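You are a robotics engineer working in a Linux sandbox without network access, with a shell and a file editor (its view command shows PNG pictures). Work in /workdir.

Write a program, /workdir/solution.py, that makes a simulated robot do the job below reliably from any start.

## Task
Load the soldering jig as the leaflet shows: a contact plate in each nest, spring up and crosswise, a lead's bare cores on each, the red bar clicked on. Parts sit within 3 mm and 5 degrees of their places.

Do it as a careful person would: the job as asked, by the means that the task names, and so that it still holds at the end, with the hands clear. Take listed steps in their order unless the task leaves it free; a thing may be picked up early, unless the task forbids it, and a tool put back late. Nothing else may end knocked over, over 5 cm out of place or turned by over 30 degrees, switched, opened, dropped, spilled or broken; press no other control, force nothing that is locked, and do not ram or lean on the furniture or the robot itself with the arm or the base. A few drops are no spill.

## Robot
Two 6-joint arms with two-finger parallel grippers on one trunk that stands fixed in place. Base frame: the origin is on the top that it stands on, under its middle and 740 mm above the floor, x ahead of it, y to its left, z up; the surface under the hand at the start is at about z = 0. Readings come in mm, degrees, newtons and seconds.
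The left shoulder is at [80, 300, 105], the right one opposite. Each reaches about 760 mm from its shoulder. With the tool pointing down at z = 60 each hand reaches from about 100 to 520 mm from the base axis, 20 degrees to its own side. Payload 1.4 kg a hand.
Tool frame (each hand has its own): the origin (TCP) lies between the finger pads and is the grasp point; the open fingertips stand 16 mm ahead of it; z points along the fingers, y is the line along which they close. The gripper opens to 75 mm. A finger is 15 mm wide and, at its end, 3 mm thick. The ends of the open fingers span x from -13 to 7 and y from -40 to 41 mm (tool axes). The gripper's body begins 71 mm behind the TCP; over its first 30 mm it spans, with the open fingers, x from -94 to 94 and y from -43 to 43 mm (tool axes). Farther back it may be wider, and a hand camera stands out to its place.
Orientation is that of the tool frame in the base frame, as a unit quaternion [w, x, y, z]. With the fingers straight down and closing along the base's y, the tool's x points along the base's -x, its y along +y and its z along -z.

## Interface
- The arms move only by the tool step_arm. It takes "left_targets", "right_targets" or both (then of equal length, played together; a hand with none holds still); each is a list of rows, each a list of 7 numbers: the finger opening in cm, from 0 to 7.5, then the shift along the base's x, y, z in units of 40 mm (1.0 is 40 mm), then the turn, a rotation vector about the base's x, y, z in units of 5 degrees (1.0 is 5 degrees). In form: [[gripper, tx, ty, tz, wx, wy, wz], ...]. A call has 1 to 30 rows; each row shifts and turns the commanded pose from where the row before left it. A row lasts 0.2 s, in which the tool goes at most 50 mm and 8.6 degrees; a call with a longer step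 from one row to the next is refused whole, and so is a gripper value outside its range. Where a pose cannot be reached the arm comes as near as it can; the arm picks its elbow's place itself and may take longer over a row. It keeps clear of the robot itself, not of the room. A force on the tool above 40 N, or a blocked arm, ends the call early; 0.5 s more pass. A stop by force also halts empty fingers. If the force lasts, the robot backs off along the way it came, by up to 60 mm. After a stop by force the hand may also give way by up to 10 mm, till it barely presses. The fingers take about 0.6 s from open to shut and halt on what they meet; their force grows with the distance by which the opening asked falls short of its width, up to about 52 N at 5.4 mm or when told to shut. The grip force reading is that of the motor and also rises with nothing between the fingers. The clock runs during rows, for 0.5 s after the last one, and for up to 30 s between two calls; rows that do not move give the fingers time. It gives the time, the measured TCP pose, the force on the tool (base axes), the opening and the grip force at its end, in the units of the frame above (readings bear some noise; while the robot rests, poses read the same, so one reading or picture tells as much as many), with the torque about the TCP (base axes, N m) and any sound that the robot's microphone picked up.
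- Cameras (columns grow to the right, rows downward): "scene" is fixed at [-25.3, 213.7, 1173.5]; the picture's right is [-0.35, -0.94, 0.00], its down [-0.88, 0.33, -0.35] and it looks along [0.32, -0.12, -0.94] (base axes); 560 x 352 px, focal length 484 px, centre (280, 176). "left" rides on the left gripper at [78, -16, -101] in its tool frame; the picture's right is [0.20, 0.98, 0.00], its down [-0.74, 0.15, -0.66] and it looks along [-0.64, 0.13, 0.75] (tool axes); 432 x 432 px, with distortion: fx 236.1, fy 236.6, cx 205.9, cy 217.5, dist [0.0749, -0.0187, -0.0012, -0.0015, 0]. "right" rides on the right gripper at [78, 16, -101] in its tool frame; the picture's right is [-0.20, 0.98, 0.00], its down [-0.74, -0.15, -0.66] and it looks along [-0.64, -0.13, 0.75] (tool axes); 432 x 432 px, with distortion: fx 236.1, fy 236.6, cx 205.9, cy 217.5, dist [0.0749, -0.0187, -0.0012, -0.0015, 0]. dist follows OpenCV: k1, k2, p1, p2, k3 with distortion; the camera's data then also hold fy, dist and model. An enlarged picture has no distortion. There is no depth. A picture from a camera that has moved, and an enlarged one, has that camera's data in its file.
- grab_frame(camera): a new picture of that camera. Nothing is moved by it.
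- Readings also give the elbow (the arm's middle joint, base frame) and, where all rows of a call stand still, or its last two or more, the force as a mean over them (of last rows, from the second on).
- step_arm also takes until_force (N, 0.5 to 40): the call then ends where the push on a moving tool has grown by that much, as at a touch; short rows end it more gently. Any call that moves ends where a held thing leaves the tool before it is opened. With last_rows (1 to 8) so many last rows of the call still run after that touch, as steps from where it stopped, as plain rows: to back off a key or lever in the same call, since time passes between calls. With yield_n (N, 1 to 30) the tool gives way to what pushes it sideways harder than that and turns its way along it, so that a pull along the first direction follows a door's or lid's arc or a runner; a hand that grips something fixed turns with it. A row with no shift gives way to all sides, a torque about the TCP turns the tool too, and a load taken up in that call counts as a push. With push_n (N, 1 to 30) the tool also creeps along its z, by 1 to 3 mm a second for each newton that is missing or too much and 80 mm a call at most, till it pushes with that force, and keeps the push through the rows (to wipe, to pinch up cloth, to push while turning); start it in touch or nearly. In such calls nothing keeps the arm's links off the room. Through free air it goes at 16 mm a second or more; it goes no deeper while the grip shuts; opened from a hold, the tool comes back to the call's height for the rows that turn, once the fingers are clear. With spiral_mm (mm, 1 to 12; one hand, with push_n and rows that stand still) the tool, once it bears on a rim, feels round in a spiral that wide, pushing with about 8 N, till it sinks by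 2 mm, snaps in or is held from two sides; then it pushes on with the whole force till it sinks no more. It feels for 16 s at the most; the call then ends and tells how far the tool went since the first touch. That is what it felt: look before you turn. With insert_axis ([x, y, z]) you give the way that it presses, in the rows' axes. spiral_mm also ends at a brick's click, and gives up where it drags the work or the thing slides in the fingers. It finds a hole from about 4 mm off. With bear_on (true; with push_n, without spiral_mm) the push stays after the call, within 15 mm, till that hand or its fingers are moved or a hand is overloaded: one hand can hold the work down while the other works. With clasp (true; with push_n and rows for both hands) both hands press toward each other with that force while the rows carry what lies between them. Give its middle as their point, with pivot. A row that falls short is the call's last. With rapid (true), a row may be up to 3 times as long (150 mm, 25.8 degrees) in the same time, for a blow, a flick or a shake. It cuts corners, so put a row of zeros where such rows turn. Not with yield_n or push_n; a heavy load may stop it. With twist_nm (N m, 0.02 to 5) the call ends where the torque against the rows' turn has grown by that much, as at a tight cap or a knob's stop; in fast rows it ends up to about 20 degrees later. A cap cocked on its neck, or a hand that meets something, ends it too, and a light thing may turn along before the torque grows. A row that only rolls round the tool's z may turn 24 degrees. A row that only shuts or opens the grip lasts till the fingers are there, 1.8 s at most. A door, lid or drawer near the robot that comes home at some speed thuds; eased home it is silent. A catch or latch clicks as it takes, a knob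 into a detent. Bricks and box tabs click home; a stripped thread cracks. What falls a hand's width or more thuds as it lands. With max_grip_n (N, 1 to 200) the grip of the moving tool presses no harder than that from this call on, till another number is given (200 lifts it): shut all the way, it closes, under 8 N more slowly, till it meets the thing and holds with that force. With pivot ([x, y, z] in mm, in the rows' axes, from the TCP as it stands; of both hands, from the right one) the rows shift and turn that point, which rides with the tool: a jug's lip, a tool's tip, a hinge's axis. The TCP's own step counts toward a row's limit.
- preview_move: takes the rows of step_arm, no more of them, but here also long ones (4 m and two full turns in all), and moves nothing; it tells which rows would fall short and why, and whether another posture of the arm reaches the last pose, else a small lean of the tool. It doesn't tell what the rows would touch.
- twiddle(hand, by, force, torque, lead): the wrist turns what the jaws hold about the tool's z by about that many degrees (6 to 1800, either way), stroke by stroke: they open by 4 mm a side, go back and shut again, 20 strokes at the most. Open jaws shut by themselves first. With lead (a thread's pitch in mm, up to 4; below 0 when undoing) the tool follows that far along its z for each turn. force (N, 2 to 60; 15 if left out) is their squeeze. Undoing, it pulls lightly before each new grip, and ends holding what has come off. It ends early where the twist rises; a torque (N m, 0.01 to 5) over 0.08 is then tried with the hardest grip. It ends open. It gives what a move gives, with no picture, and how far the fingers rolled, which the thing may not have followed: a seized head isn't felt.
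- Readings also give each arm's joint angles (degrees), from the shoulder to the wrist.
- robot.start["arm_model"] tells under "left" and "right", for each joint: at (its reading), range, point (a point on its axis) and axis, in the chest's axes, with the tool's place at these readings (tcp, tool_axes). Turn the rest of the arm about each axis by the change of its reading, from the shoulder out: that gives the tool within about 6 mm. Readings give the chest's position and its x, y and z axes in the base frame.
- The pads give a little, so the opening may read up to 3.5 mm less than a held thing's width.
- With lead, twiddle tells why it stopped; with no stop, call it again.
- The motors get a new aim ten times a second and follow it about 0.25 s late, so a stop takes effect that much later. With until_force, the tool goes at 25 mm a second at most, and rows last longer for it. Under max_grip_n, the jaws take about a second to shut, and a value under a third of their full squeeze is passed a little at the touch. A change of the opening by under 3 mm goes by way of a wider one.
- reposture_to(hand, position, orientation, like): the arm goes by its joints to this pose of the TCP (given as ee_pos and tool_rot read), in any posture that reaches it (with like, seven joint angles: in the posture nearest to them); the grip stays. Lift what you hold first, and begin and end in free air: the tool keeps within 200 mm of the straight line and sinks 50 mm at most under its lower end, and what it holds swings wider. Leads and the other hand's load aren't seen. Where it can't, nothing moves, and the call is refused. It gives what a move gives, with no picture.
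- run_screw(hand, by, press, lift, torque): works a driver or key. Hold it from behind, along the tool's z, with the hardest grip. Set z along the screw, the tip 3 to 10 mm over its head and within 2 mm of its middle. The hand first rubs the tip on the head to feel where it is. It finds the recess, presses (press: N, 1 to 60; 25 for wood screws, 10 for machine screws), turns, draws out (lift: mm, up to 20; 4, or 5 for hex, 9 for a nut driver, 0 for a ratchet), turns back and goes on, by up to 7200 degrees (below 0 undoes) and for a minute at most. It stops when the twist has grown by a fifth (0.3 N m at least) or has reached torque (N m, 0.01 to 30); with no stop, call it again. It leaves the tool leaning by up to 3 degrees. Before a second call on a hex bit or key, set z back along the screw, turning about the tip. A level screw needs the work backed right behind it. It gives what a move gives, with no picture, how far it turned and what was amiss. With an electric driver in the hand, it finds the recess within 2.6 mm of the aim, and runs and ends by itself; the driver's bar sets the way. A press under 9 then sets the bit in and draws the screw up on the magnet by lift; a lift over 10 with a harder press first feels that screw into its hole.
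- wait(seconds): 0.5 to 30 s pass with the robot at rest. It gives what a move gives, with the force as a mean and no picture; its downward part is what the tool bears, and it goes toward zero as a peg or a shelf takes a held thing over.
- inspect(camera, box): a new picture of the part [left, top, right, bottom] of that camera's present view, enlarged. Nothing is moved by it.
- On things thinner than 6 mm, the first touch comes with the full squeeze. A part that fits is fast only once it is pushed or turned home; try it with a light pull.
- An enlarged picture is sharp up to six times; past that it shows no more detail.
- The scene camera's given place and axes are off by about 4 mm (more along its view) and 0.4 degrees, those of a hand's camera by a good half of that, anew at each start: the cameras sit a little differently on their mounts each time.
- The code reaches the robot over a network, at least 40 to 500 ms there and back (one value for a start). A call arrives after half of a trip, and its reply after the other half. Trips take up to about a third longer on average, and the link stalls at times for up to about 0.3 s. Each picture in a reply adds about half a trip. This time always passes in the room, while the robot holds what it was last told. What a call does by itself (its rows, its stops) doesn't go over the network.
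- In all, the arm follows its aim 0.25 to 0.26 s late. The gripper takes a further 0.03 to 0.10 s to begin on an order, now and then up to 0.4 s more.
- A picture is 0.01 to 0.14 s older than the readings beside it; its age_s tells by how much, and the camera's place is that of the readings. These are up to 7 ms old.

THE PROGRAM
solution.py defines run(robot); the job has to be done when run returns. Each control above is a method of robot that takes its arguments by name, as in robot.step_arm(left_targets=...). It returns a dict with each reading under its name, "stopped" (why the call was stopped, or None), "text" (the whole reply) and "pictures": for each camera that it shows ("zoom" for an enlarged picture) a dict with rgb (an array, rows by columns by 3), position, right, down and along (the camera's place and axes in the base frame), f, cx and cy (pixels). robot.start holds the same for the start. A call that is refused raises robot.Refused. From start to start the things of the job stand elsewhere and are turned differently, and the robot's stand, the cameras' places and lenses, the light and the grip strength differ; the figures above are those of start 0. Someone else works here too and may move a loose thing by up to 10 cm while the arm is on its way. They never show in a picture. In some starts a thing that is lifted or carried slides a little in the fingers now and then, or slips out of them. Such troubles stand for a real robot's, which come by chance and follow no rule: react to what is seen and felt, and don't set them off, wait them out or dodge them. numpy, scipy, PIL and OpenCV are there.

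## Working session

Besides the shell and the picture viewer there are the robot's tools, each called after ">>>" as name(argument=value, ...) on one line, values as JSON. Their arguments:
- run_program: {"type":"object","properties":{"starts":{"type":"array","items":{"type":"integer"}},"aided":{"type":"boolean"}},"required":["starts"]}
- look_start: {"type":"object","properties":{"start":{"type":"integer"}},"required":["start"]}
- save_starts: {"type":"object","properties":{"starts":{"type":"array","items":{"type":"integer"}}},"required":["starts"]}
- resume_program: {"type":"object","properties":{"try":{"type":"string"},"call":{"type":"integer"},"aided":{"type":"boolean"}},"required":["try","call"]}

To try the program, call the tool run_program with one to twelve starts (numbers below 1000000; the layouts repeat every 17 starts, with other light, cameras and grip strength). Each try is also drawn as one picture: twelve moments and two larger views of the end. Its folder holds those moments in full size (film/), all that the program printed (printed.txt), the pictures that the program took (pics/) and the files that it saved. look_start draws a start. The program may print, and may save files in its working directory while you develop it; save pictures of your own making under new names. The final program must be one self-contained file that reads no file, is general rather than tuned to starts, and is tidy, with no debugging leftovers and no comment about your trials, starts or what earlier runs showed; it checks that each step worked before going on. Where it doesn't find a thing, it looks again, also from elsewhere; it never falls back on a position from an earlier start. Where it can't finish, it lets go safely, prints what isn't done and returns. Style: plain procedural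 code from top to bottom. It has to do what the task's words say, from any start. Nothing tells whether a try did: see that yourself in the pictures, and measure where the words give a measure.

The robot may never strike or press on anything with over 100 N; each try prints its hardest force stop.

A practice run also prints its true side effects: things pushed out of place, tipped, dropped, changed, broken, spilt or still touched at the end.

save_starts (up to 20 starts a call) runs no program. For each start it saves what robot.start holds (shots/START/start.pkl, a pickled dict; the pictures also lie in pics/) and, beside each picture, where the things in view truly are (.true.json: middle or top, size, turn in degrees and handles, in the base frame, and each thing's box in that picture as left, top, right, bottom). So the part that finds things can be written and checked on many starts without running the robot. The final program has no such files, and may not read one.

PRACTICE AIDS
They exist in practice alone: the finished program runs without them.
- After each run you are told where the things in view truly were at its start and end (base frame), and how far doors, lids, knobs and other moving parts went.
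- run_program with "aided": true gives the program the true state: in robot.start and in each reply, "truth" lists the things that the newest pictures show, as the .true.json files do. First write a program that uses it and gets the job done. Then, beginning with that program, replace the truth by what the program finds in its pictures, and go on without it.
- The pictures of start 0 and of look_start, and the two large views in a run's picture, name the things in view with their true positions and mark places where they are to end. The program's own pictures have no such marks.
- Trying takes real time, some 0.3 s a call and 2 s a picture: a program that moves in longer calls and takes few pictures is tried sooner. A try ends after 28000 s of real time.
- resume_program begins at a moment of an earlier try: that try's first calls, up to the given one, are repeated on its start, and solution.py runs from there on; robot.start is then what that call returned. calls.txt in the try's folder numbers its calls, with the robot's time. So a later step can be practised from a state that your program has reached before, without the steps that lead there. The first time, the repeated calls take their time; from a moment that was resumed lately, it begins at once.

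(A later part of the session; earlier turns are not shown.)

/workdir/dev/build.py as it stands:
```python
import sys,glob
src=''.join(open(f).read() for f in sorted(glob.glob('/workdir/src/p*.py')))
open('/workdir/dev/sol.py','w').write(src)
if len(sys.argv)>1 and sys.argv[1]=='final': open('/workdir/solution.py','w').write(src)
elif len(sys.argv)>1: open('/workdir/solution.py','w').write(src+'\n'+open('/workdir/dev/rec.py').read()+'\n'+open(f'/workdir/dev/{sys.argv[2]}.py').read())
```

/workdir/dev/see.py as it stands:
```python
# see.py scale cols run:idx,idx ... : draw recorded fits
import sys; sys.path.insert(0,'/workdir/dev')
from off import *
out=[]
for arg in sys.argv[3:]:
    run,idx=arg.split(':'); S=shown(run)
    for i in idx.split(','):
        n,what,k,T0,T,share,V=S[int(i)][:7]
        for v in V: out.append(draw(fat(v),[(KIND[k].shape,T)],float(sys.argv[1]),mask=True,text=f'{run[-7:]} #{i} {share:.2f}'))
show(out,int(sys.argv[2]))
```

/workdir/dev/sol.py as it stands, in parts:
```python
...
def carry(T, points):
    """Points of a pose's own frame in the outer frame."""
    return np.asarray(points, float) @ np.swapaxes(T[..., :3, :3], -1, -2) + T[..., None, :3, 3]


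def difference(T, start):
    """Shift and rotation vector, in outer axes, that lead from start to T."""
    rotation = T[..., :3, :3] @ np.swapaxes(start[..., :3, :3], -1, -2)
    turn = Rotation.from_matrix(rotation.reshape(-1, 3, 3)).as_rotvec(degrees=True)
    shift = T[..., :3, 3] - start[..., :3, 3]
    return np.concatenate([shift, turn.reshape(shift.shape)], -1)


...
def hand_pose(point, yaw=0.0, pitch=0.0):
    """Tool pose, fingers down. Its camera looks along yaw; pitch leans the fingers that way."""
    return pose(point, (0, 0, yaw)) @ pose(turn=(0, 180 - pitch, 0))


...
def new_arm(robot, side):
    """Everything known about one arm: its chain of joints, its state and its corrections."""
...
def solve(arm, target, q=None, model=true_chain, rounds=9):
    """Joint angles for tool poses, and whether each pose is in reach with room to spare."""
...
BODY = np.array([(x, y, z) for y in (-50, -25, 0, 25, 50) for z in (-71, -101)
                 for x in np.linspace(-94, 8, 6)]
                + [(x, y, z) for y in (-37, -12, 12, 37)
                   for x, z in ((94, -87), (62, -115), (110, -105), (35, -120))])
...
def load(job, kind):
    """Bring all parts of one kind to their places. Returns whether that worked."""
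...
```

```bash
cd /workdir; ls runs runs/018_start12 runs/018_start5; cat runs/018_start12/log.txt | cut -c1-200 | head -150; cat tmp/b.py tmp/p.py
```

```text
runs:
002_start1
003_start3
004_start3
005_start3
006_start5
007_start3
008_start0
008_start2
009_start2
010_start10
010_start4
010_start6
011_start13
011_start8
011_start9
012_start15
013_start0
014_start0
014_start9
015_start13
015_start17
016_start13
017_start0
017_start11
017_start4
017_start6
018_start12
018_start5
019_start12
020_start12

runs/018_start12:
calls.txt
cp131.pkl
cp153.pkl
cp185.pkl
cp219.pkl
cp314.pkl
cp353.pkl
cp365.pkl
cp370.pkl
cp401.pkl
cp431.pkl
cp465.pkl
cp497.pkl
cp532.pkl
cp590.pkl
film
film.png
log.txt
pics
printed.txt
shown.pkl
solution.py
views.pkl

runs/018_start5:
calls.txt
cp1173.pkl
cp125.pkl
cp147.pkl
cp174.pkl
cp204.pkl
cp234.pkl
cp266.pkl
cp307.pkl
cp313.pkl
cp352.pkl
cp365.pkl
cp370.pkl
cp458.pkl
cp721.pkl
cp775.pkl
cp829.pkl
cp877.pkl
film
film.png
log.txt
pics
printed.txt
shown.pkl
solution.py
views.pkl
64 121 set up False [7, 1]
128 205 spotted b[ -86 -416   12]0.43 l[-82 176   4]0.96 l[-78 488   4]0.96 l[-14 260  20]0.83 l[-16 308  20]0.81 l[-18 356  20]0.80 p[10 14 12]0.56 p[  -6 -476    4]0.55 p[-52   6  12]0.55 p[-104 -31
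131 225 examine plate #0 at [ 7.9 14.9 12.2] yaw 176 tilt 0 moved [ -2.1   0.9   1.7   0.2   0.2 175.9] share 0.60/122
131 225 checkpoint
131 225 plan plate left 2 1.03 [118.3   0.   22. ] [ -3.   -0.5  21.8   0.    0.  -90. ]
133 231 sight plate #1 at [ 7.  14.9 12.1] yaw 176 tilt 1 moved [-0.8 -0.  -0.1  0.1  0.4  0.1] share 0.59/125
134 234 at grasp [ 0.3  0.3 -1.4] [-0.2  0.3  0.1]
136 237 lifted 0.70 [ 0.1  0.7 -0.3]
137 237 sight plate #2 at [ 7.  15.1 42.3] yaw 176 tilt 0 moved [-0.1  0.5 -0.1 -0.3  0.   0.2] share 0.71/62
139 240     align [ 1.2 -0.5 -0.7] [0.09, 0.04, 0.14] 0.66/257
140 240 sight plate #3 at [119.1   2.2  62.1] yaw 180 tilt 1 moved [ 0.  -0.1  0.1 -0.1  0.  -0. ] share 0.61/63
142 244     align [-1.1 -0.3  0.1] [-0.08, 0.12, -0.13] 0.65/197
142 244 hover 1.51 7.79
144 247     align [ 0.2  1.  -0.4] [0.01, 0.03, 0.18] 0.65/205
144 247 hover 0.40 9.84
146 251     align [ 0.1 -0.1  0.4] [-0.09, 0.02, -0.04] 0.63/190
147 251 sight plate #4 at [118.8   0.7  24. ] yaw 180 tilt 0 moved [ 0.  -0.1  0.2  0.   0.1 -0.1] share 0.65/65
147 251 down 0.81 1.95 [ 1.1 -0.8  0.5] [ 0.5  0.7  2.   0.2 -0.1 -0.1]
150 255     align [ 0.8 -0.7  0.6] [0.16, -0.13, 0.04] 0.65/226
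151 255 sight plate #5 at [118.7  -0.6  23.5] yaw 180 tilt 1 moved [-0.1 -1.2 -0.5  0.6  0.2 -0.1] share 0.57/125
151 255 left [ 0.4 -0.6  1.5  0.9  0.1 -0.1]
153 259 examine plate #6 at [-53.4   7.   11.9] yaw -145 tilt 1 moved [  -1.4    1.     1.4    0.3    1.2 -144.7] share 0.68/113
153 259 checkpoint
153 259 plan plate left 3 1.04 [118.3 100.   22. ] [-3.   0.5 21.8  0.   0.  90. ]
155 266 sight plate #7 at [-54.3   6.5  12.3] yaw -145 tilt 0 moved [-0.9 -0.5  0.4 -0.8  0.2 -0.1] share 0.63/119
156 270 at grasp [ 1.4 -1.2  0.1] [ 0.1 -0.5 -0.3]
158 273 lifted 0.50 [ 0.   0.2 -0.4]
159 273 sight plate #8 at [-53.4   5.2  42.9] yaw -145 tilt 0 moved [ 0.1 -0.3  0.2 -0.   0.3 -0.4] share 0.71/60
161 276     align [ 0.4  0.  -0.7] [-0.17, 0.0, 0.0] 0.62/216
162 276 sight plate #9 at [119.1  96.1  63.4] yaw -180 tilt 0 moved [ 0.  -0.   0.  -0.2  0.2 -0. ] share 0.63/58
164 280     align [-0.8  0.1 -0.1] [0.02, -0.01, 0.02] 0.62/134
164 280 hover 2.32 7.89
166 284     align [-0.3 -0.3  0. ] [0.2, -0.02, 0.04] 0.64/134
166 284 hover 1.02 8.79
168 287     align [-0.2  0.4  0.3] [0.12, 0.02, 0.05] 0.64/134
168 287 hover 1.28 6.71
170 290     align [ 0.4 -0.5  0.1] [0.05, 0.0, -0.09] 0.63/135
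170 290 hover 1.55 6.78
172 294     align [0.7 0.1 0. ] [0.0, -0.04, 0.03] 0.65/136
172 294 hover 0.97 8.26
174 297     align [ 0.3 -0.4  0.9] [-0.03, -0.01, -0.11] 0.64/131
174 297 hover 1.10 7.29
176 300     align [-1.6  0.7 -0.6] [0.03, 0.12, 0.05] 0.65/120
177 300 sight plate #10 at [118.4  99.8  22.3] yaw 180 tilt 0 moved [-0.   0.2  0.2 -0.   0.1 -0.1] share 0.44/58
178 300 sight plate #11 at [118.5  98.7  20.8] yaw 180 tilt 1 moved [ 0.1 -1.  -1.3 -0.5  0.2 -0.4] share 0.46/59
178 300 down 1.36 -1.20 [-0.7 -0.2 -0.2] [ 0.2 -1.3 -1.2 -0.7  0.3 -0.4]
181 305     align [ 1.2 -0.6  0.5] [0.03, -0.12, -0.05] 0.67/167
182 305 sight plate #12 at [118.4  99.2  20.9] yaw -180 tilt 1 moved [-0.2  0.5  0.1 -0.2 -0.2  0.8] share 0.49/116
182 305 left [ 0.1 -0.8 -1.1 -0.8  0.1  0.3]
185 314 examine plate #13 at [  -4.8 -470.2   -1. ] yaw -167 tilt 1 moved [   1.2    5.8   -3.5   -0.3   -1.8 -167.2] share 0.61/123
185 314 checkpoint
185 314 plan plate left 0 7.04 [ 118.3 -100.    22. ] [ -3.   -6.5  22.3  27.4 -27.4  86.9]
188 329 examine plate #14 at [ -33.1 -471.     0.7] yaw -168 tilt 0 moved [-28.3  -0.8   1.6   1.    0.1  -0.4] share 0.56/122
190 333 sight plate #15 at [ -32.2 -471.     1.5] yaw -167 tilt 1 moved [ 0.9  0.   0.8 -0.7 -0.1  0.2] share 0.60/125
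191 337 at grasp [-0.6  0.2 -1.4] [-0.7  3.  -1.3]
193 340 lifted 0.60 [-1.2  2.  -0.5]
194 340 sight plate #16 at [ -31.  -473.    29.2] yaw -167 tilt 1 moved [ 0.4 -1.3  0.3  1.1  0.8 -0. ] share 0.52/80
196 344     align [-0.2  0.3 -1. ] [-0.4, 0.16, 0.07] 0.59/127
197 344 sight plate #17 at [ 115.5 -102.1   59.2] yaw -180 tilt 1 moved [ 0.  -0.4 -0.2 -0.2  0.   0.2] share 0.60/80
199 348     align [-0.4 -1.2  0.5] [-0.16, 0.03, -0.08] 0.56/136
199 348 hover 1.72 8.62
201 352     align [ 0.2 -0.3  0.1] [-0.05, -0.05, -0.08] 0.57/136
201 352 hover 2.11 7.15
203 355     align [0.5 0.3 0.7] [-0.05, -0.05, -0.0] 0.57/133
203 355 hover 0.76 7.33
205 358     align [ 0.5  0.5 -0.3] [-0.06, -0.04, 0.06] 0.58/134
205 358 hover 1.08 9.31
207 362     align [-0.6 -0.4 -0.4] [0.11, -0.01, -0.05] 0.59/134
207 362 hover 1.06 9.12
209 365     align [-0.9 -0.5 -0. ] [-0.1, 0.11, -0.08] 0.58/134
209 365 hover 0.73 8.02
211 369     align [-0.1  0.6 -0.3] [0.07, 0.07, 0.05] 0.57/134
212 369 sight plate #18 at [ 118.  -101.    22.9] yaw 180 tilt 1 moved [-0.   0.2 -0.1 -0.7 -0.4  0. ] share 0.39/81
213 369 sight plate #19 at [ 118.  -100.9   23. ] yaw 180 tilt 1 moved [-0.1  0.3 -0.  -0.7 -0.4 -0. ] share 0.40/81
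216 373     align [ 1.2 -0.4  0.1] [-0.01, -0.27, 0.01] 0.66/135
217 373 sight plate #20 at [ 117.9 -100.3   22.5] yaw -180 tilt 1 moved [-0.2  0.9 -0.5  1.   0.1  0.1] share 0.46/125
217 373 left [-0.4 -0.3  0.5  0.7 -0.2  0.1]
219 378 examine plate #21 at [-119.9 -311.3    1.6] yaw -6 tilt 1 moved [-15.9   2.7  -0.9   0.2   0.7  -5.6] share 0.55/113
219 378 checkpoint
219 378 plan plate left 1 1.32 [118.3  50.   22. ] [ -3.   -0.5  21.8   0.    0.  -90. ]
221 385 sight plate #22 at [-120.6 -313.1    1.8] yaw -5 tilt 1 moved [-0.8 -1.7  0.2 -0.8 -0.6  0.2] share 0.67/126
222 389 at grasp [ 1.  -0.9 -0.1] [ 0.1  1.7 -0.9]
224 391 lifted 0.80 [ 0.8 -0.5 -1.7]
225 391 sight plate #23 at [-120.3 -313.9   29.4] yaw -6 tilt 1 moved [ 0.2  0.2  0.2  0.3 -0.3 -0.3] share 0.65/62
227 399     align [ 0.8 -0.5 -1.4] [0.23, 0.2, -0.04] 0.70/218
228 399 sight plate #24 at [118.3  48.6  60.9] yaw 180 tilt 1 moved [-0.  -0.1  0.  -0.2 -0.2  0.3] share 0.64/62
230 403     align [-0.6 -0.5  0.5] [-0.06, 0.09, -0.0] 0.66/174
230 403 hover 1.28 6.72
232 407     align [ 0.6 -0.4  0.2] [-0.07, -0.15, 0.09] 0.66/175
232 407 hover 0.22 9.99
234 410     align [-0.5  0.2 -0.3] [-0.05, 0.08, -0.05] 0.69/164
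235 410 sight plate #25 at [118.9  49.6  24.5] yaw -180 tilt 1 moved [ 0.1 -0.4  0.4  0.2 -0.   0.1] share 0.67/62
235 410 down 0.73 2.49 [ 1.7 -0.2  1.8] [ 0.6 -0.4  2.5  0.5 -0.3  0.1]
237 414     align [0.8 0.4 0.3] [0.02, -0.06, 0.04] 0.66/173
237 414 hover 1.68 7.78
239 418     align [ 0.3 -0.3  0. ] [-0.0, -0.05, -0.0] 0.67/175
239 418 hover 0.38 9.81
241 421     align [-1.2  0.1 -0.2] [-0.0, 0.12, 0.13] 0.67/159
242 421 sight plate #26 at [118.6  50.   22.7] yaw 180 tilt 0 moved [ 0.  -0.1  0.3  0.3  0.1  0. ] share 0.47/62
242 421 down 0.32 0.67 [-0.6  0.  -0.5] [ 0.3 -0.   0.7  0.3  0.2 -0.1]
245 425     align [0.9 0.2 0.6] [0.13, -0.13, -0.07] 0.71/193
246 425 sight plate #27 at [118.7  49.7  22.9] yaw 180 tilt 1 moved [ 0.1 -0.3  0.3  0.5  0.1 -0.3] share 0.54/125
246 425 left [ 0.4 -0.3  0.9  0.8  0.3 -0.4]
248 430 examine plate #28 at [-84.1 302.4  -2.4] yaw -83 tilt 47 moved [ -2.1 -11.6  -4.9  18.4  47.3 -71.5] share 0.18/109
250 434 examine plate #29 at [-85.4 294.1  15.5] yaw -165 tilt 104 moved [ -3.4 -19.9  13.  -35.8 132.8 106.3] share 0.24/116
311 518 spotted b[-142 -414   12]0.42 l[-80 176   4]0.98 l[-24 354  20]0.87 l[-12 308  20]0.84 l[-98 470   4]0.84 l[-12 260  20]0.80 l[-92   6  28]0.56 l[-130  422   28]0.47 p[ 72 -96  12]0.50
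314 534 examine plate #30 at [ 69.7 -95.8  12.3] yaw 104 tilt 0 moved [ -2.3   0.2   1.8   0.1  -0.5 103.9] share 0.67/120
314 534 checkpoint
314 534 plan plate left 0 1.34 [118.3 -50.   22. ] [ -3.   -0.5  21.8   0.    0.  -90. ]
316 542 sight plate #31 at [ 70.6 -96.   12. ] yaw 104 tilt 0 moved [ 0.9 -0.3 -0.3 -0.4  0.3  0.1] share 0.61/125
317 546 at grasp [ 0.9  1.3 -1.7] [ 0.8 -0.1 -0.3]
318 548 at grasp [ 0.5  0.8 -0.2] [ 0.8 -0.3 -0.2]
320 551 lifted 0.70 [ 0.2 -1.7 -1. ]
321 551 sight plate #32 at [ 70.6 -95.4  36.9] yaw 104 tilt 0 moved [-0.5  0.  -0.4 -0.1  0.2  0.2] share 0.57/62
323 555     align [ 1.4 -1.  -0.3] [-0.08, 0.08, 0.02] 0.63/276
324 555 sight plate #33 at [117.6 -49.6  58.5] yaw 179 tilt 0 moved [-0.  -0.1  0.1 -0.2  0.   0.1] share 0.66/62
326 559     align [-0.9  0.1  0.4] [-0.04, 0.14, 0.16] 0.62/228
326 559 hover 1.13 5.25
328 562     align [-0.1  0.5 -1. ] [-0.02, 0.05, -0.0] 0.65/236
328 562 hover 1.40 7.17
330 566     align [0.2 0.5 0.3] [0.05, 0.07, 0.08] 0.65/232
330 566 hover 0.77 7.97
332 569     align [ 0.3 -0.5 -0.4] [-0.13, 0.01, -0.01] 0.68/241
332 569 hover 0.72 12.32
334 572     align [-0.8  0.3 -0.5] [0.02, 0.1, 0.01] 0.65/232
334 572 hover 0.39 9.10
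336 576     align [ 0.  -0.8  0.5] [-0.03, -0.14, -0.13] 0.62/193
337 576 sight plate #34 at [118.5 -49.9  22.3] yaw -180 tilt 0 moved [ 0.  -0.2  0.3  0.2  0.2  0.1] share 0.49/62
337 576 down 0.22 0.30 [0.3 0.1 1.4] [0.2 0.1 0.3 0.1 0.3 0.1]
340 580     align [1.1 0.6 0.7] [0.2, -0.15, -0.02] 0.62/246
341 580 sight plate #35 at [118.5 -50.2  22.6] yaw 180 tilt 1 moved [-0.  -0.3  0.3  1.3  0.  -0.3] share 0.54/124
341 580 left [ 0.2 -0.2  0.6  1.5  0.3 -0.1]
341 580 LOADED plate True
345 587 examine lead #36 at [-96.5  85.2  26.8] yaw -90 tilt 1 moved [  -4.5  161.2   -1.2   -0.1    0.8 -179.8] share 0.27/308
349 593 examine lead #37 at [-96.1  94.6  26.1] yaw -90 tilt 1 moved [  -4.1  170.6   -1.9   -0.     0.9 -179.8] share 0.25/308
353 600 examine lead #38 at [ -3.  171.3   6.5] yaw 177 tilt 1 moved [-4.9 -0.4  2.5  0.6 -0.4 -0.1] share 0.63/308
353 600 checkpoint
353 600 plan lead left None 10.40 [-187.2   -0.3    6.5] [109.4   0.   12.1 -15.7   0.  179.3]
355 612 sight lead #39 at [ -2.7 169.9   6.3] yaw 177 tilt 1 moved [ 0.3 -1.5 -0.2 -0.1  0.1 -0.2] share 0.72/59
356 616 at grasp [ 0.2  1.1 -1.1] [ 0.2 -0.2  0.5]
358 618 lifted 4.90 [-0.2  0.7 -1.6]
359 618 sight lead #40 at [ -0.6 172.6  37.4] yaw 177 tilt 2 moved [ 0.2  0.4  0.4 -0.  -0.1  0.2] share 0.63/36
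361 623 sight lead #41 at [-186.2   -0.4   41.3] yaw 85 tilt 2 moved [ 0.2  0.1 -0.   0.   0.   0. ] share 0.75/36
365 630 sight lead #42 at [-187.1    1.4    7. ] yaw 84 tilt 1 moved [ 0.7 -0.1 -0.9  0.4  0.3 -0.3] share 0.64/58
365 630 left [ 0.1  1.6  0.5  0.4  0.3 -0.3]
365 630 checkpoint
365 630 plan lead left 0 0.90 [ -93.8 -100.    29.2] [58.5  0.  11.5  0.   0.   0. ]
366 636    ! None ["left hand out of reach, approached as far as the arm can: row 14 (row 14: the arm would meet the robot's body; short by 3.0 mm and 7.0 degrees)"]
370 639 examine lead #43 at [-187.4    3.9    8.5] yaw 84 tilt 2 moved [-0.3  2.5  1.6 -1.2 -0.8 -0.3] share 0.63/308
370 639 checkpoint
import sys; sys.path.insert(0,'/workdir/dev')
from off import *
job=cp('018_start12'); V=[fat(v,job.arms) for v in pickle.load(open('runs/018_start12/views.pkl','rb'))[0]][30:]
out=[];d=load('017_start4'); 
for arm,R in ((job.arms[1],[v for v in V if v.arm.side=='right']),(d['job'].arms[1],[v for v in d['job'].views if v.arm.side=='right'])):
  arm.errors=ERROR_MEAN.copy(); arm.doubt=np.eye(30); arm.sightings=[]; arm.fix=np.eye(4)
  for v in R:
    place_view(v); slope=sensitivity(arm,v)[1]; spread=slope@arm.doubt@slope.T+wobble(v,1,.2); t=time.time()
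    rs=[refine([v],jig_shape,search([v],jig_shape,np.eye(4),spread,.4),spread,.4,np.eye(4)) for _ in range(8)]
    b=max(rs,key=merit); print(b.edges,np.round(sorted([r.share for r in rs])[::-1],2),difference(b.pose,np.eye(4)).round(1),round(time.time()-t,1))
    if b.edges>200: out.append(draw(v,[(jig_shape,b.pose)],1.7)[:420])
show(out[1:7],2)
# planner over all layouts, from truth
import sys; sys.path.insert(0,'/workdir/dev')
from off import *
for s in map(int,sys.argv[1:]):
    T={}
    for f in glob.glob(f'shots/{s}/**/*.true.json',recursive=True):
        d=json.load(open(f)); d=d if isinstance(d,list) else d.get('things',d)
        for t in d: T[(t['name'],tuple(t['centre']))]=t
    T=list(T.values()); tin=[t for t in T if 'tin' in t['name']]
    o=np.array([tin[0]['centre'][0]-253,tin[0]['centre'][1]+510,0]) if tin else {0:(377,0,0),10:(327,0,0),16:(327,-50,0)}[s]
    class R: start=pickle.load(open(f'shots/{s}/start.pkl','rb'))
    job=new_job(R)
    for a in job.arms: a.base=pose(-np.array(o))
    job.fixed=fixed_heights(job.arms); job.far=widened(job.fixed,46); job.boards=np.zeros_like(job.fixed); job.unseen=job.fixed>9999
    for t in T:
        P=pose(np.array(t['centre'])-o,(0,0,t['yaw']))
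        k=PLATE if 'contact' in t['name'] else LEAD if 'stripped' in t['name'] else BAR if 'clamp bar' in t['name'] else None
        if k: job.things.append(SimpleNamespace(kind=k,place=None,pose=P@{'plate':pose((0,0,-7)),'lead':pose(turn=(0,0,90))@pose((-83.3,0,0)),'bar':pose((0,0,-14))}[k.name]))
        elif 'rack' in t['name'] or 'board' in t['name']:
            h=np.array(t['size'])/2; L=carry(inverse(P),map_points(0)); job.boards[(abs(L[...,:2])<h[:2]).all(-1)]=18
    out=[]; t0=time.time()
    for k in (PLATE,LEAD,BAR):
        L=[t for t in job.things if t.kind is k]; free=list(range(len(k.places)))
        for th in L:
            st=''
            for n in range(5):
                idx=free if k is not LEAD else free[:1]
                m=plan(job,th,k.places[idx])
                if m is None: st+='FAIL'; break
                th.pose=m.target; st+=m.arm.side[0].upper()+'%.0f'%m.effort
                if m.goal is not None: st+='>%d'%idx[m.goal]; free.remove(idx[m.goal]); break
            out.append(st)
        out.append('|')
    print(s,o[:2],*out,'%.0fs'%(time.time()-t0),flush=True)
```

View /workdir/start0/pics/000_scene.png

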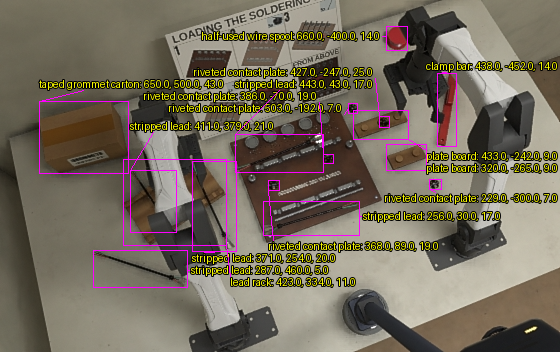

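```bash
cd /workdir; grep -v "align\|checkpoint" runs/018_start5/log.txt | awk '$1>=300 && $1<=800' | cut -c1-170 | head -90; python3 - <<'E'
import json,glob
for s in range(17):
    T={}
    for f in glob.glob(f'shots/{s}/**/*.true.json',recursive=True):
        d=json.load(open(f)); d=d if isinstance(d,list) else d.get('things',d)
        for t in d: T[(t['name'],tuple(t['centre']))]=t
    print(s,[(t['name'][:4],t['centre'],t['yaw'],t['tilt']) for t in T.values() if t.get('tilt',0)>3])
E
```

```text
303 451 sight plate #36 at [ 118.6 -100.1   22.3] yaw -180 tilt 0 moved [-0.2  0.6  0.3  0.1  0.5  0.5] share 0.56/124
303 451 left [ 0.3 -0.1  0.3  0.   0.1  0.3]
303 451 LOADED plate True
307 456 examine lead #37 at [-114.7  127.7   19.6] yaw -101 tilt 2 moved [  32.4  155.9   -0.4    0.2    2.4 -178.6] share 0.52/308
307 456 plan lead left 0 0.95 [ -93.8 -100.    29.2] [58.5  0.  11.5  0.   0.   0. ]
309 463 sight lead #38 at [-115.7  126.6   19.3] yaw -101 tilt 2 moved [-1.  -1.1 -0.3 -0.1 -0.4  0. ] share 0.45/86
313 467 examine lead #39 at [-115.9  126.3   22.6] yaw -100 tilt 3 moved [-1.2 -1.4  3.   1.  -0.8  0.3] share 0.51/308
313 467 plan lead left 0 0.93 [ -93.8 -100.    29.2] [58.5  0.  11.5  0.   0.   0. ]
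315 475 sight lead #40 at [-115.8  126.7   22.4] yaw -100 tilt 3 moved [ 0.1  0.4 -0.2  0.   0.2 -0.2] share 0.46/87
316 478 at grasp [-0.  -1.2 -0.1] [ 0.4  0.2 -0.2]
318 480 lifted 5.10 [-0.6  0.2 -1.9]
319 480 sight lead #41 at [-118.3  126.6   50. ] yaw -101 tilt 3 moved [-0.1 -0.2 -0.2  0.  -0.  -0.2] share 0.44/66
320 480 sight lead #42 at [-117.7  126.1   45.3] yaw -101 tilt 0 moved [ 0.5 -0.8 -4.9 -2.5  0.4 -0.2] share 0.49/68
323 485 sight lead #43 at [-94.7 -97.   65. ] yaw -0 tilt 1 moved [ 0.  -0.1 -0.2  0.  -0.1 -0. ] share 0.58/68
325 488 hover 0.26 11.94
328 491 sight lead #44 at [-93.9 -99.8  29.2] yaw 0 tilt 0 moved [-0.  -0.1 -0.1 -0.   0.2  0.1] share 0.58/68
328 491 down 0.34 0.18 [-0.1 -0.5 -0.4] [-0.1  0.2 -0.  -0.1 -0.1  0. ]
332 494 sight lead #45 at [ -94.4 -100.1   27.7] yaw 0 tilt 0 moved [-0.5 -0.3 -1.5  0.2 -0.3  0.1] share 0.43/87
332 494 left [-0.1  0.2 -0.  -0.1 -0.1  0. ]
336 499 examine lead #46 at [ -92.7 -100.7   29.3] yaw 0 tilt 2 moved [ 1.2 -0.9  0.1 -0.2  1.6  0.3] share 0.44/308
340 503 examine lead #47 at [ -92.4 -100.5   29.6] yaw 0 tilt 0 moved [ 1.5 -0.7  0.4 -0.2 -0.2  0.1] share 0.39/308
344 510 examine lead #48 at [-96.4  99.2  28.6] yaw -90 tilt 1 moved [ -4.4 151.2   0.6  -1.    0.1 179.8] share 0.26/308
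348 515 examine lead #49 at [-96.7 102.6  27.9] yaw -89 tilt 1 moved [  -4.7  154.6   -0.1    0.3    1.1 -179.5] share 0.26/308
352 522 examine lead #50 at [-24.9 516.1  10.3] yaw -165 tilt 1 moved [ 154.3   37.3    6.3    0.9    0.4 -179.9] share 0.51/308
352 522 plan lead left None 22.52 [-191.1  -73.9    6.5] [113.6  -0.   12.3  15.7  -0.  179.3]
354 537 sight lead #51 at [-21.4 513.9  10. ] yaw -166 tilt 1 moved [ 3.5 -2.2 -0.4 -0.4 -0.  -0.6] share 0.57/61
355 540 at grasp [ 0.5 -0.3 -1.7] [-1.  -2.1  1.1]
356 543 at grasp [ 0.1  0.1 -1.4] [ 0.5 -0.6  1.5]
358 545 lifted 4.90 [0.8 1.2 0.1]
359 545 sight lead #52 at [-21.7 515.2  39.8] yaw -165 tilt 1 moved [ 0.2  0.1  0.5  0.  -0.2 -0.1] share 0.75/36
361 550 sight lead #53 at [-190.1  -73.1   43.3] yaw 86 tilt 2 moved [-0.3 -0.1  0.4 -0.2  0.  -0.1] share 0.74/36
365 555 sight lead #54 at [-189.1  -74.6    4. ] yaw 85 tilt 0 moved [ 1.  -0.5 -4.3  1.3  0.2  0.1] share 0.66/65
365 555 left [ 2.  -0.7 -2.5  1.2  0.   0.1]
365 555 plan lead left 0 1.35 [ -93.8 -100.    29.2] [58.5  0.  11.5  0.   0.   0. ]
366 562    ! None ["left hand out of reach, approached as far as the arm can: row 11 (row 11: the arm would meet the robot's body; short by 6.0 mm and 8.0 degrees)"]
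370 564 examine lead #55 at [-190.3  -71.1    9.8] yaw 85 tilt 2 moved [-1.2  3.5  5.8 -1.8 -0.4 -0.4] share 0.49/308
370 564 plan lead left 0 0.98 [ -93.8 -100.    29.2] [58.5  0.  11.5  0.   0.   0. ]
372 572 sight lead #56 at [-189.8  -70.8    9.2] yaw 85 tilt 2 moved [ 0.5  0.3 -0.6 -0.   0.1  0.1] share 0.55/89
373 576 at grasp [-0.3 -2.1  0.8] [ 1.4 -0.7 -0.4]
374 578 at grasp [-0.7 -2.2 -0.6] [0.3 0.6 1.2]
375 581 at grasp [-1.3 -0.7  0.8] [-0.5 -0.2  0.1]
377 583 lifted 5.00 [-0.1 -0.3 -1.8]
378 583 sight lead #57 at [-187.4  -69.9   37.2] yaw 85 tilt 1 moved [ 0.1  0.5 -0.4  0.5 -0.   0. ] share 0.58/67
381 587 sight lead #58 at [-91.3 -96.4  66.1] yaw 1 tilt 1 moved [ 0.   0.1 -0.3  0.  -0.   0.2] share 0.31/67
382 587 sight lead #59 at [-91.  -96.   63.5] yaw 1 tilt 1 moved [ 0.3  0.5 -2.9  0.1 -0.6  0.1] share 0.38/68
386 591 examine lead #60 at [-144.5  118.9   12.5] yaw -90 tilt 1 moved [  45.3  189.8    3.3   -0.3   -3.1 -175.2] share 0.25/300
390 595 examine lead #61 at [-144.3  111.9   12. ] yaw -90 tilt 1 moved [  45.5  182.7    2.7    0.    -3.8 -175.4] share 0.22/300
453 662 spotted b[-130 -418   12]0.52 l[-12 374  20]0.83 l[-26 230  20]0.83 l[-22 278  20]0.81 l[ -12 -100   28]0.74 l[-92  -4  28]0.54 l[ -12 -136   28]0.52
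458 679 examine lead #62 at [ -93.3 -100.2   28.8] yaw 0 tilt 2 moved [ 0.7 -0.2  0.8  0.6  1.5  0.2] share 0.52/308
458 679 plan lead left 0 1.01 [ -93.8 -100.    29.2] [58.5  0.  11.5  0.   0.   0. ]
460 688 sight lead #63 at [ -94.5 -100.4   28.4] yaw 0 tilt 2 moved [-1.3 -0.2 -0.4  0.   0.  -0.2] share 0.45/82
461 691 at grasp [-2.1  2.8 -0.8] [-0.1  0.5  0.2]
462 694 at grasp [-1.5  1.7 -0.4] [-0.2  0.8  0.8]
463 696 at grasp [-0.8  1.8 -0.7] [-1.2 -0.1 -0.1]
465 698 lifted 5.00 [-0.4  0.8 -1.4]
466 698 sight lead #64 at [-94.  -99.7  55.4] yaw 0 tilt 1 moved [ 0.7  0.4 -0.6  0.1 -0.4  0. ] share 0.56/68
469 700 sight lead #65 at [-93.7 -98.7  62.1] yaw -0 tilt 1 moved [ 0.1  0.  -0.6  0.1 -0.3 -0. ] share 0.54/68
471 703 hover 2.25 11.08
473 706 hover 2.58 12.39
475 709 hover 2.53 11.06
477 712 hover 1.86 11.26
479 714 hover 1.19 11.59
481 717 hover 1.03 10.89
484 721 sight lead #66 at [-94.5 -99.5  28.8] yaw 0 tilt 0 moved [ 0.1 -0.  -0.5 -0.  -0.2  0. ] share 0.55/68
484 721 down 0.93 -0.38 [-0.1  0.5 -0.3] [-0.7  0.5 -0.4  0.3  0.3  0.1]
488 724 sight lead #67 at [-94.5 -99.6  28.3] yaw 0 tilt 1 moved [-0.1 -0.1 -0.5  0.1  0.7 -0. ] share 0.53/90
488 724 left [-0.7  0.4 -0.9  0.4  1.   0.1]
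492 727 examine lead #68 at [-96.2  97.9  29.6] yaw -90 tilt 0 moved [ -4.2 183.9   1.6  -0.3  -0.5 180. ] share 0.24/308
496 732 examine lead #69 at [-97.1  98.9  30.5] yaw -90 tilt 1 moved [  -5.1  184.9    2.5    0.2    1.  -179.8] share 0.25/308
500 737 examine lead #70 at [  78.  -110.1   49.3] yaw -163 tilt 10 moved [ 169.2   47.1   21.3   15.5    4.6 -177.2] share 0.37/308
504 742 examine lead #71 at [ -90.6 -162.2   16. ] yaw 17 tilt 11 moved [  0.6  -5.  -12.    2.5 -10.5   2.2] share 0.36/308
567 812 spotted b[-132 -418   12]0.58 l[-32 232  20]0.83 l[-20 278  20]0.81 l[-14 374  20]0.80 l[-88  32  20]0.55 l[ -18 -140   28]0.45
572 827 examine lead #72 at [-95.7 103.1  27. ] yaw -90 tilt 0 moved [  -7.7  153.1    7.    -0.     0.6 -179.9] share 0.25/308
576 832 examine lead #73 at [-83.9 -70.   -2.6] yaw 90 tilt 1 moved [  4.1 -20.  -22.6  -0.9   0.1  -0.3] share 0.22/308
580 838 examine lead #74 at [ -93.2 -164.7   12.5] yaw 17 tilt 11 moved [  4.   -3.5 -15.5   3.2 -10.5   2.2] share 0.39/308
584 842 examine lead #75 at [  79.1 -110.8   47.9] yaw -163 tilt 10 moved [ 176.3   50.4   19.9   14.8    4.2 -177.6] share 0.38/308
647 909 spotted b[-110 -422   12]0.53 l[-20 278  20]0.81 l[-24 230  20]0.81 l[-12 374  20]0.80 l[-92   0  28]0.56 p[ -88 -160   12]0.46
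652 926 examine lead #76 at [-98.9  98.4  33.9] yaw -90 tilt 2 moved [  -6.9  180.4    5.9    2.4    1.3 -179.7] share 0.26/308
656 930 examine lead #77 at [-96.2 -99.8  27.9] yaw 90 tilt 1 moved [ -4.2 -17.8  -0.1   0.5  -0.2   0.2] share 0.24/308
717 998 spotted b[-150 -414   12]0.60 l[-10 372  20]0.83 l[-28 230  20]0.82 l[-26 278  20]0.78 l[-92   6  28]0.58
717 998 LOADED lead False
721 1010 examine bar #78 at [-150.4 -411.4    0.4] yaw 169 tilt 1 moved [-0.4  2.6  0.4 -0.8 -0.8  0.7] share 0.57/409
721 1010 plan bar left 1 2.44 [21.8  0.  31.7] [  3.6  -0.   29.6  31.3  -0.  177.3]
726 1024 examine bar #79 at [-154.8 -415.5    2.7] yaw 169 tilt 4 moved [-4.4 -4.1  2.4  4.6  0.6  0.2] share 0.50/399
728 1028 sight bar #80 at [-153.  -413.7    2.6] yaw 169 tilt 1 moved [ 1.8  1.8 -0.1 -2.8  1.   0.1] share 0.47/113
729 1032 at grasp [ 0.9  2.9 -0.7] [0.3 2.1 0. ]
730 1034 at grasp [ 1.   1.4 -0.1] [ 0.5 -0.1  0.4]
732 1036 lifted 15.40 [-1.3  4.3 -1.6]
733 1036 sight bar #81 at [-153.3 -409.7   26. ] yaw 169 tilt 2 moved [ 0.2  0.1 -0.1  0.1 -0.7 -0.5] share 0.58/68
736 1041 sight bar #82 at [23.5  5.6 69.9] yaw 91 tilt 1 moved [-0.2  0.6  0.4  0.1  0.8  0.1] share 0.56/67
0 [('stri', [371.0, 254.0, 20.0], -84.0, 7)]
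1 []
2 []
3 []
4 [('rive', [408.0, -105.0, 14.0], -2.0, 85)]
5 []
6 [('rive', [328.0, -313.0, 5.0], 12.0, 146), ('rive', [191.0, -444.0, 12.0], 113.0, 26)]
7 [('rive', [159.0, -86.0, 23.0], -165.0, 35)]
8 []
9 []
10 [('rive', [466.0, -168.0, 13.0], -178.0, 30), ('rive', [328.0, -295.0, 23.0], 41.0, 33), ('rive', [446.0, -275.0, 21.0], 140.0, 23)]
11 [('stri', [283.0, 260.0, 19.0], -68.0, 7)]
12 []
13 [('rive', [459.0, -125.0, 12.0], -146.0, 26), ('rive', [511.0, -19.0, 12.0], -58.0, 28)]
14 []
15 []
16 []
```

```bash
cd /workdir; python3 dev/see.py 1.1 3 018_start5:37,38,44,58,48 
```

```text
(no output)
```

View /workdir/tmp/m.png

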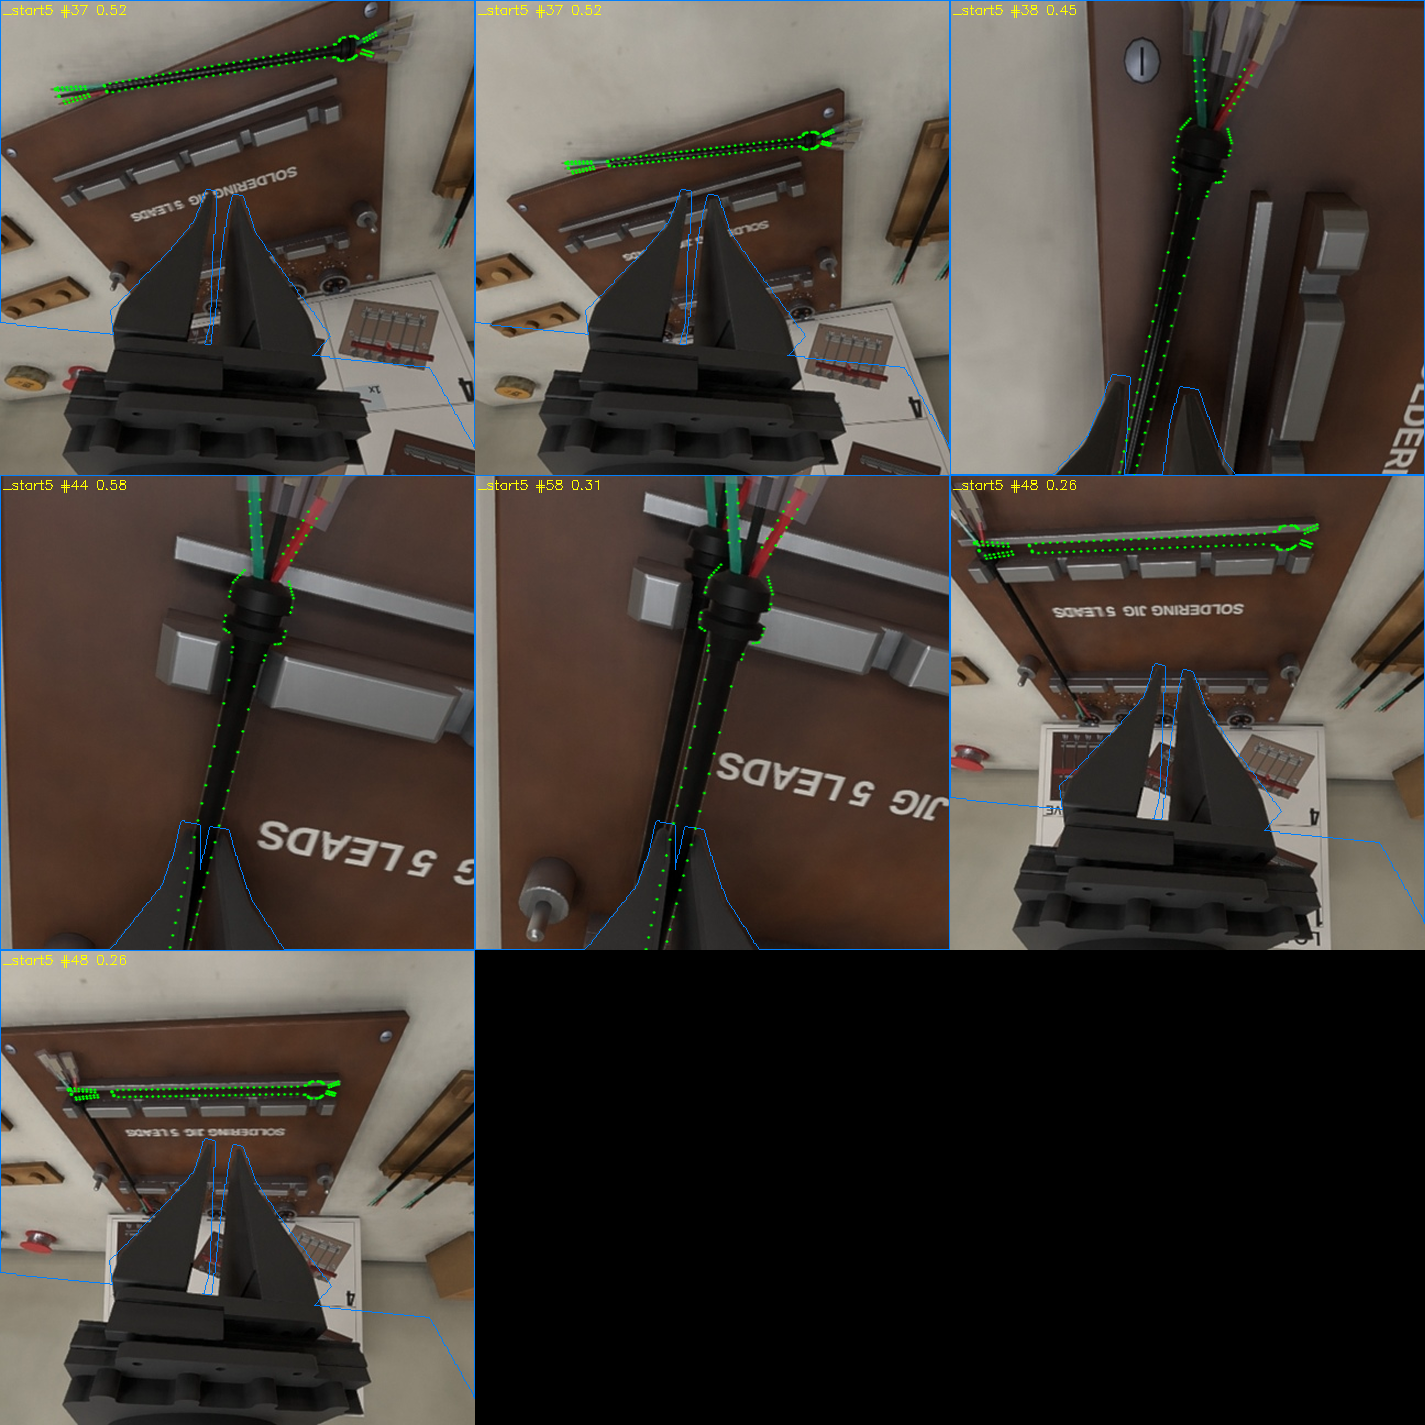

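```bash
cd /workdir; cat > dev/t_prev.py <<'E'
def run(robot):
    arm=new_arm(robot,'left'); arm.base=np.eye(4); out=[]
    rng=np.random.default_rng(int(robot.start['left_ee_pos'][0]*10))
    while len(out)<260:
        b=rng.uniform(-95,70); r=rng.uniform(90,300); z=rng.choice([15,45,75,120])
        T=hand_pose((60+r*np.cos(np.radians(b)),300+r*np.sin(np.radians(b)),z),b+rng.uniform(-120,120),rng.uniform(-30,35))
        q,ok=solve(arm,T,None,chain)
        if not ok: continue
        row=[7.5]+(difference(T,arm.read)/(40,40,40,5,5,5)).tolist()
        try: t=robot.preview_move(left_targets=[row])['text']
        except robot.Refused as e: t='REFUSED '+str(e)
        out.append((T,q,t))
    pickle.dump(out,open('prev.pkl','wb')); print(out[0][2]); print([o[2] for o in out if 'body' in o[2]][:1])
E
python3 dev/build.py dev t_prev
```

```text
(no output)
```

>>> run_program(starts=[1,2])

```text
start 1: the program ran to its end; ended at 60 s after 260 calls; force stops 0; side effects: none; picture: runs/021_start1/film.png
truly, at the start (base frame, mm): riveted contact plate middle [352.0, 183.0, 19.0], turned -148.0 degrees; stripped lead middle [432.0, 581.0, 5.0], turned -86.0 degrees; riveted contact plate middle [363.0, 91.0, 19.0], turned 86.0 degrees; stripped lead middle [378.0, 490.0, 21.0], turned -95.0 degrees; riveted contact plate middle [319.0, 23.0, 19.0], turned 54.0 degrees; stripped lead middle [374.0, 443.0, 21.0], turned -95.0 degrees; riveted contact plate middle [225.0, -123.0, 7.0], turned 136.0 degrees; stripped lead middle [312.0, 381.0, 21.0], turned 83.0 degrees; riveted contact plate middle [260.0, 27.0, 19.0], turned 155.0 degrees; stripped lead middle [272.0, 324.0, 8.0], turned -87.0 degrees; clamp bar middle [222.0, -201.0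, 14.0], turned 180.0 degrees; lead rack middle [373.0, 443.0, 11.0], turned -95.0 degrees; plate board middle [420.0, -115.0, 9.0], turned -90.0 degrees; plate board middle [320.0, -115.0, 9.0], turned -90.0 degrees; shut rosin tin middle [630.0, -360.0, 11.0], turned -65.0 degrees; half-used wire spool middle [660.0, -250.0, 14.0], turned 110.0 degrees
truly, at the end (base frame, mm): riveted contact plate middle [352.0, 183.0, 19.0], turned -148.0 degrees; stripped lead middle [432.0, 581.0, 5.0], turned -86.0 degrees; riveted contact plate middle [363.0, 91.0, 19.0], turned 86.0 degrees; stripped lead middle [378.0, 490.0, 21.0], turned -95.0 degrees; riveted contact plate middle [319.0, 23.0, 19.0], turned 54.0 degrees; stripped lead middle [374.0, 443.0, 21.0], turned -95.0 degrees; riveted contact plate middle [225.0, -123.0, 7.0], turned 136.0 degrees; stripped lead middle [312.0, 381.0, 21.0], turned 83.0 degrees; riveted contact plate middle [260.0, 27.0, 19.0], turned 155.0 degrees; stripped lead middle [272.0, 324.0, 8.0], turned -87.0 degrees; clamp bar middle [222.0, -201.0, 14.0], turned 180.0 degrees; lead rack middle [373.0, 443.0, 11.0], turned -95.0 degrees; plate board middle [420.0, -115.0, 9.0], turned -90.0 degrees; plate board middle [320.0, -115.0, 9.0], turned -90.0 degrees; shut rosin tin middle [630.0, -360.0, 11.0], turned -65.0 degrees; half-used wire spool middle [660.0, -250.0, 14.0], turned 110.0 degrees
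every row is in reach
["left hand would fall short: row 1 (row 1: the arm would meet the robot's body; short by 4.0 mm and 2.0 degrees; no clear posture reaches the last pose from here; it does with the tool turned by [9.0, 11.0, 6.0] degrees about the base axes)"]

start 2: the program ran to its end; ended at 108 s after 260 calls; force stops 0; side effects: none; picture: runs/021_start2/film.png
truly, at the start (base frame, mm): riveted contact plate middle [390.0, -122.0, 7.0], turned 15.0 degrees; stripped lead middle [256.0, 501.0, 5.0], turned 112.0 degrees; riveted contact plate middle [196.0, 73.0, 19.0], turned -62.0 degrees; stripped lead middle [366.0, 453.0, 21.0], turned -76.0 degrees; riveted contact plate middle [348.0, -22.0, 19.0], turned 87.0 degrees; stripped lead middle [377.0, 408.0, 21.0], turned -76.0 degrees; riveted contact plate middle [406.0, -69.0, 19.0], turned -79.0 degrees; stripped lead middle [389.0, 362.0, 21.0], turned -76.0 degrees; riveted contact plate middle [394.0, -398.0, 7.0], turned 28.0 degrees; stripped lead middle [382.0, 275.0, 5.0], turned -91.0 degrees; clamp bar middle [373.0, -348.0, 14.0], turned 0.0 degrees; plate board middle [370.0, -215.0, 9.0], turned -90.0 degrees; lead rack middle [377.0, 407.0, 11.0], turned -76.0 degrees; plate board middle [270.0, -215.0, 9.0], turned -90.0 degrees; half-used wire spool middle [610.0, -350.0, 14.0], turned 110.0 degrees; shut rosin tin middle [580.0, -460.0, 11.0], turned -65.0 degrees
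truly, at the end (base frame, mm): riveted contact plate middle [390.0, -122.0, 7.0], turned 15.0 degrees; stripped lead middle [256.0, 501.0, 5.0], turned 112.0 degrees; riveted contact plate middle [196.0, 73.0, 19.0], turned -62.0 degrees; stripped lead middle [366.0, 453.0, 21.0], turned -76.0 degrees; riveted contact plate middle [348.0, -22.0, 19.0], turned 87.0 degrees; stripped lead middle [377.0, 408.0, 21.0], turned -76.0 degrees; riveted contact plate middle [406.0, -69.0, 19.0], turned -79.0 degrees; stripped lead middle [389.0, 362.0, 21.0], turned -76.0 degrees; riveted contact plate middle [394.0, -398.0, 7.0], turned 28.0 degrees; stripped lead middle [382.0, 275.0, 5.0], turned -91.0 degrees; clamp bar middle [373.0, -348.0, 14.0], turned 0.0 degrees; plate board middle [370.0, -215.0, 9.0], turned -90.0 degrees; lead rack middle [377.0, 407.0, 11.0], turned -76.0 degrees; plate board middle [270.0, -215.0, 9.0], turned -90.0 degrees; half-used wire spool middle [610.0, -350.0, 14.0], turned 110.0 degrees; shut rosin tin middle [580.0, -460.0, 11.0], turned -65.0 degrees
every row is in reach
["left hand would fall short: row 1 (row 1: the arm would meet the robot's body; short by 73.0 mm and 16.0 degrees; no clear posture reaches the last pose from here; it does with the tool turned by [8.0, 9.0, 9.0] degrees about the base axes)"]
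```

```bash
cd /workdir; cat > tmp/c.py <<'E'
import sys; sys.path.insert(0,'/workdir/dev')
from off import *
D=pickle.load(open('runs/021_start1/prev.pkl','rb'))+pickle.load(open('runs/021_start2/prev.pkl','rb'))
import collections; print(collections.Counter(t.split('row 1: ')[-1][:40] for _,_,t in D))
class R: start=pickle.load(open('shots/1/start.pkl','rb'))
arm=new_arm(R,'left'); print(arm.points)
T=np.array([d[0] for d in D]); q=np.array([d[1] for d in D]); bad=np.array(['body' in d[2] for d in D])
for name,P in (('tcp',[(0,0,0)]),('body',BODY),('wrist',[(-44,0,-166)]),('b+t',np.vstack([BODY,[(0,0,16)]]))):
    r=np.linalg.norm(carry(T,P)[...,:2]-arm.points[0,:2],axis=-1).min(1)
    print(name,'bad top',np.sort(r[bad])[-8:],'good above',(r[~bad]>np.sort(r[bad])[-2]).sum(),(~bad).sum(), 'good low',np.sort(r[~bad])[:4])
print(np.sort(q[bad,2])[:10],np.sort(q[~bad,2])[-10:])
r=np.linalg.norm(carry(T,BODY)[...,:2]-arm.points[0,:2],axis=-1).min(1)
for i in np.flatnonzero(bad)[np.argsort(-r[bad])][:14]: print(r[i].round(),q[i].round(),T[i,:3,3].round(),D[i][2].split('short by')[1][:25])
E
python3 tmp/c.py
```

```text
Counter({'every row is in reach': 395, "the arm would meet the robot's body; sho": 121, 'joint 6 at its end (1 is at the shoulder': 3, "the arm can't take that pose from this p": 1})
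[[ 59.9 299.8  64.2]
 [ 75.7 312.  105.1]
 [ 98.5 329.6 367.6]
 [298.1 483.8 367.8]
 [329.2 507.9 293.8]
 [297.7 483.9 258.5]]
tcp bad top [248.39 255.95 275.6  278.21 280.13 280.7  291.75 297.65] good above 16 399 good low [ 92.9   93.02 102.75 105.33]
body bad top [166.22 172.06 176.45 186.88 221.44 222.61 224.23 227.94] good above 37 399 good low [ 9.07  9.66 13.34 14.81]
wrist bad top [270.76 272.6  275.39 278.51 298.41 309.95 327.93 353.75] good above 20 399 good low [ 61.1   89.14 102.   103.91]
b+t bad top [166.22 172.06 176.45 186.88 221.44 222.61 224.23 227.94] good above 37 399 good low [ 9.07  9.66 13.34 14.81]
[ 95.42 100.68 102.26 105.88 114.12 114.41 120.69 123.48 125.2  126.19] [149.43 149.5  149.68 150.26 150.91 151.27 151.74 152.71 153.71 155.9 ]
228.0 [108.  11. 114.  60. 101. -65.] [46. 25. 45.]  72.0 mm and 28.0 degrees
224.0 [ 84.   2. 102.  78. 105. 100.] [ 93.  24. 120.]  31.0 mm and 1.0 degrees;
223.0 [112.   7. 126.  47. 120. -90.] [67.  2. 45.]  311.0 mm and 94.0 degree
221.0 [104.  11. 106.  67.  95. -56.] [45. 20. 75.]  302.0 mm and 95.0 degree
187.0 [ 84.  31.  95.  81.  99. -16.] [121.  64.  45.]  8.0 mm and 2.0 degrees; 
176.0 [ 92.  14. 101.  68.  92. -28.] [74. 19. 75.]  28.0 mm and 8.0 degrees;
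172.0 [116.  -5. 127.  63. 111. -74.] [61. 73. 75.]  262.0 mm and 97.0 degree
166.0 [108.   7. 132.  53. 111. -60.] [91. 88. 15.]  52.0 mm and 23.0 degrees
164.0 [ 65.  -2. 126.  66.  67.  64.] [46. 86. 75.]  192.0 mm and 11.0 degree
163.0 [ 73.  -5. 140.  44.  74.  94.] [40. 64. 15.]  297.0 mm and 15.0 degree
160.0 [ 89.   5. 125.  48.  87. -45.] [86. 53. 15.]  33.0 mm and 10.0 degrees
159.0 [ 95.   2. 129.  32. 102.  33.] [48.  8. 15.]  344.0 mm and 42.0 degree
142.0 [107. -17. 121.  77.  94. -79.] [ 57. 107. 120.]  239.0 mm and 97.0 degree
138.0 [ 92. -15. 139.  57. 101. -89.] [126. 110.  45.]  189.0 mm and 84.0 degree
```

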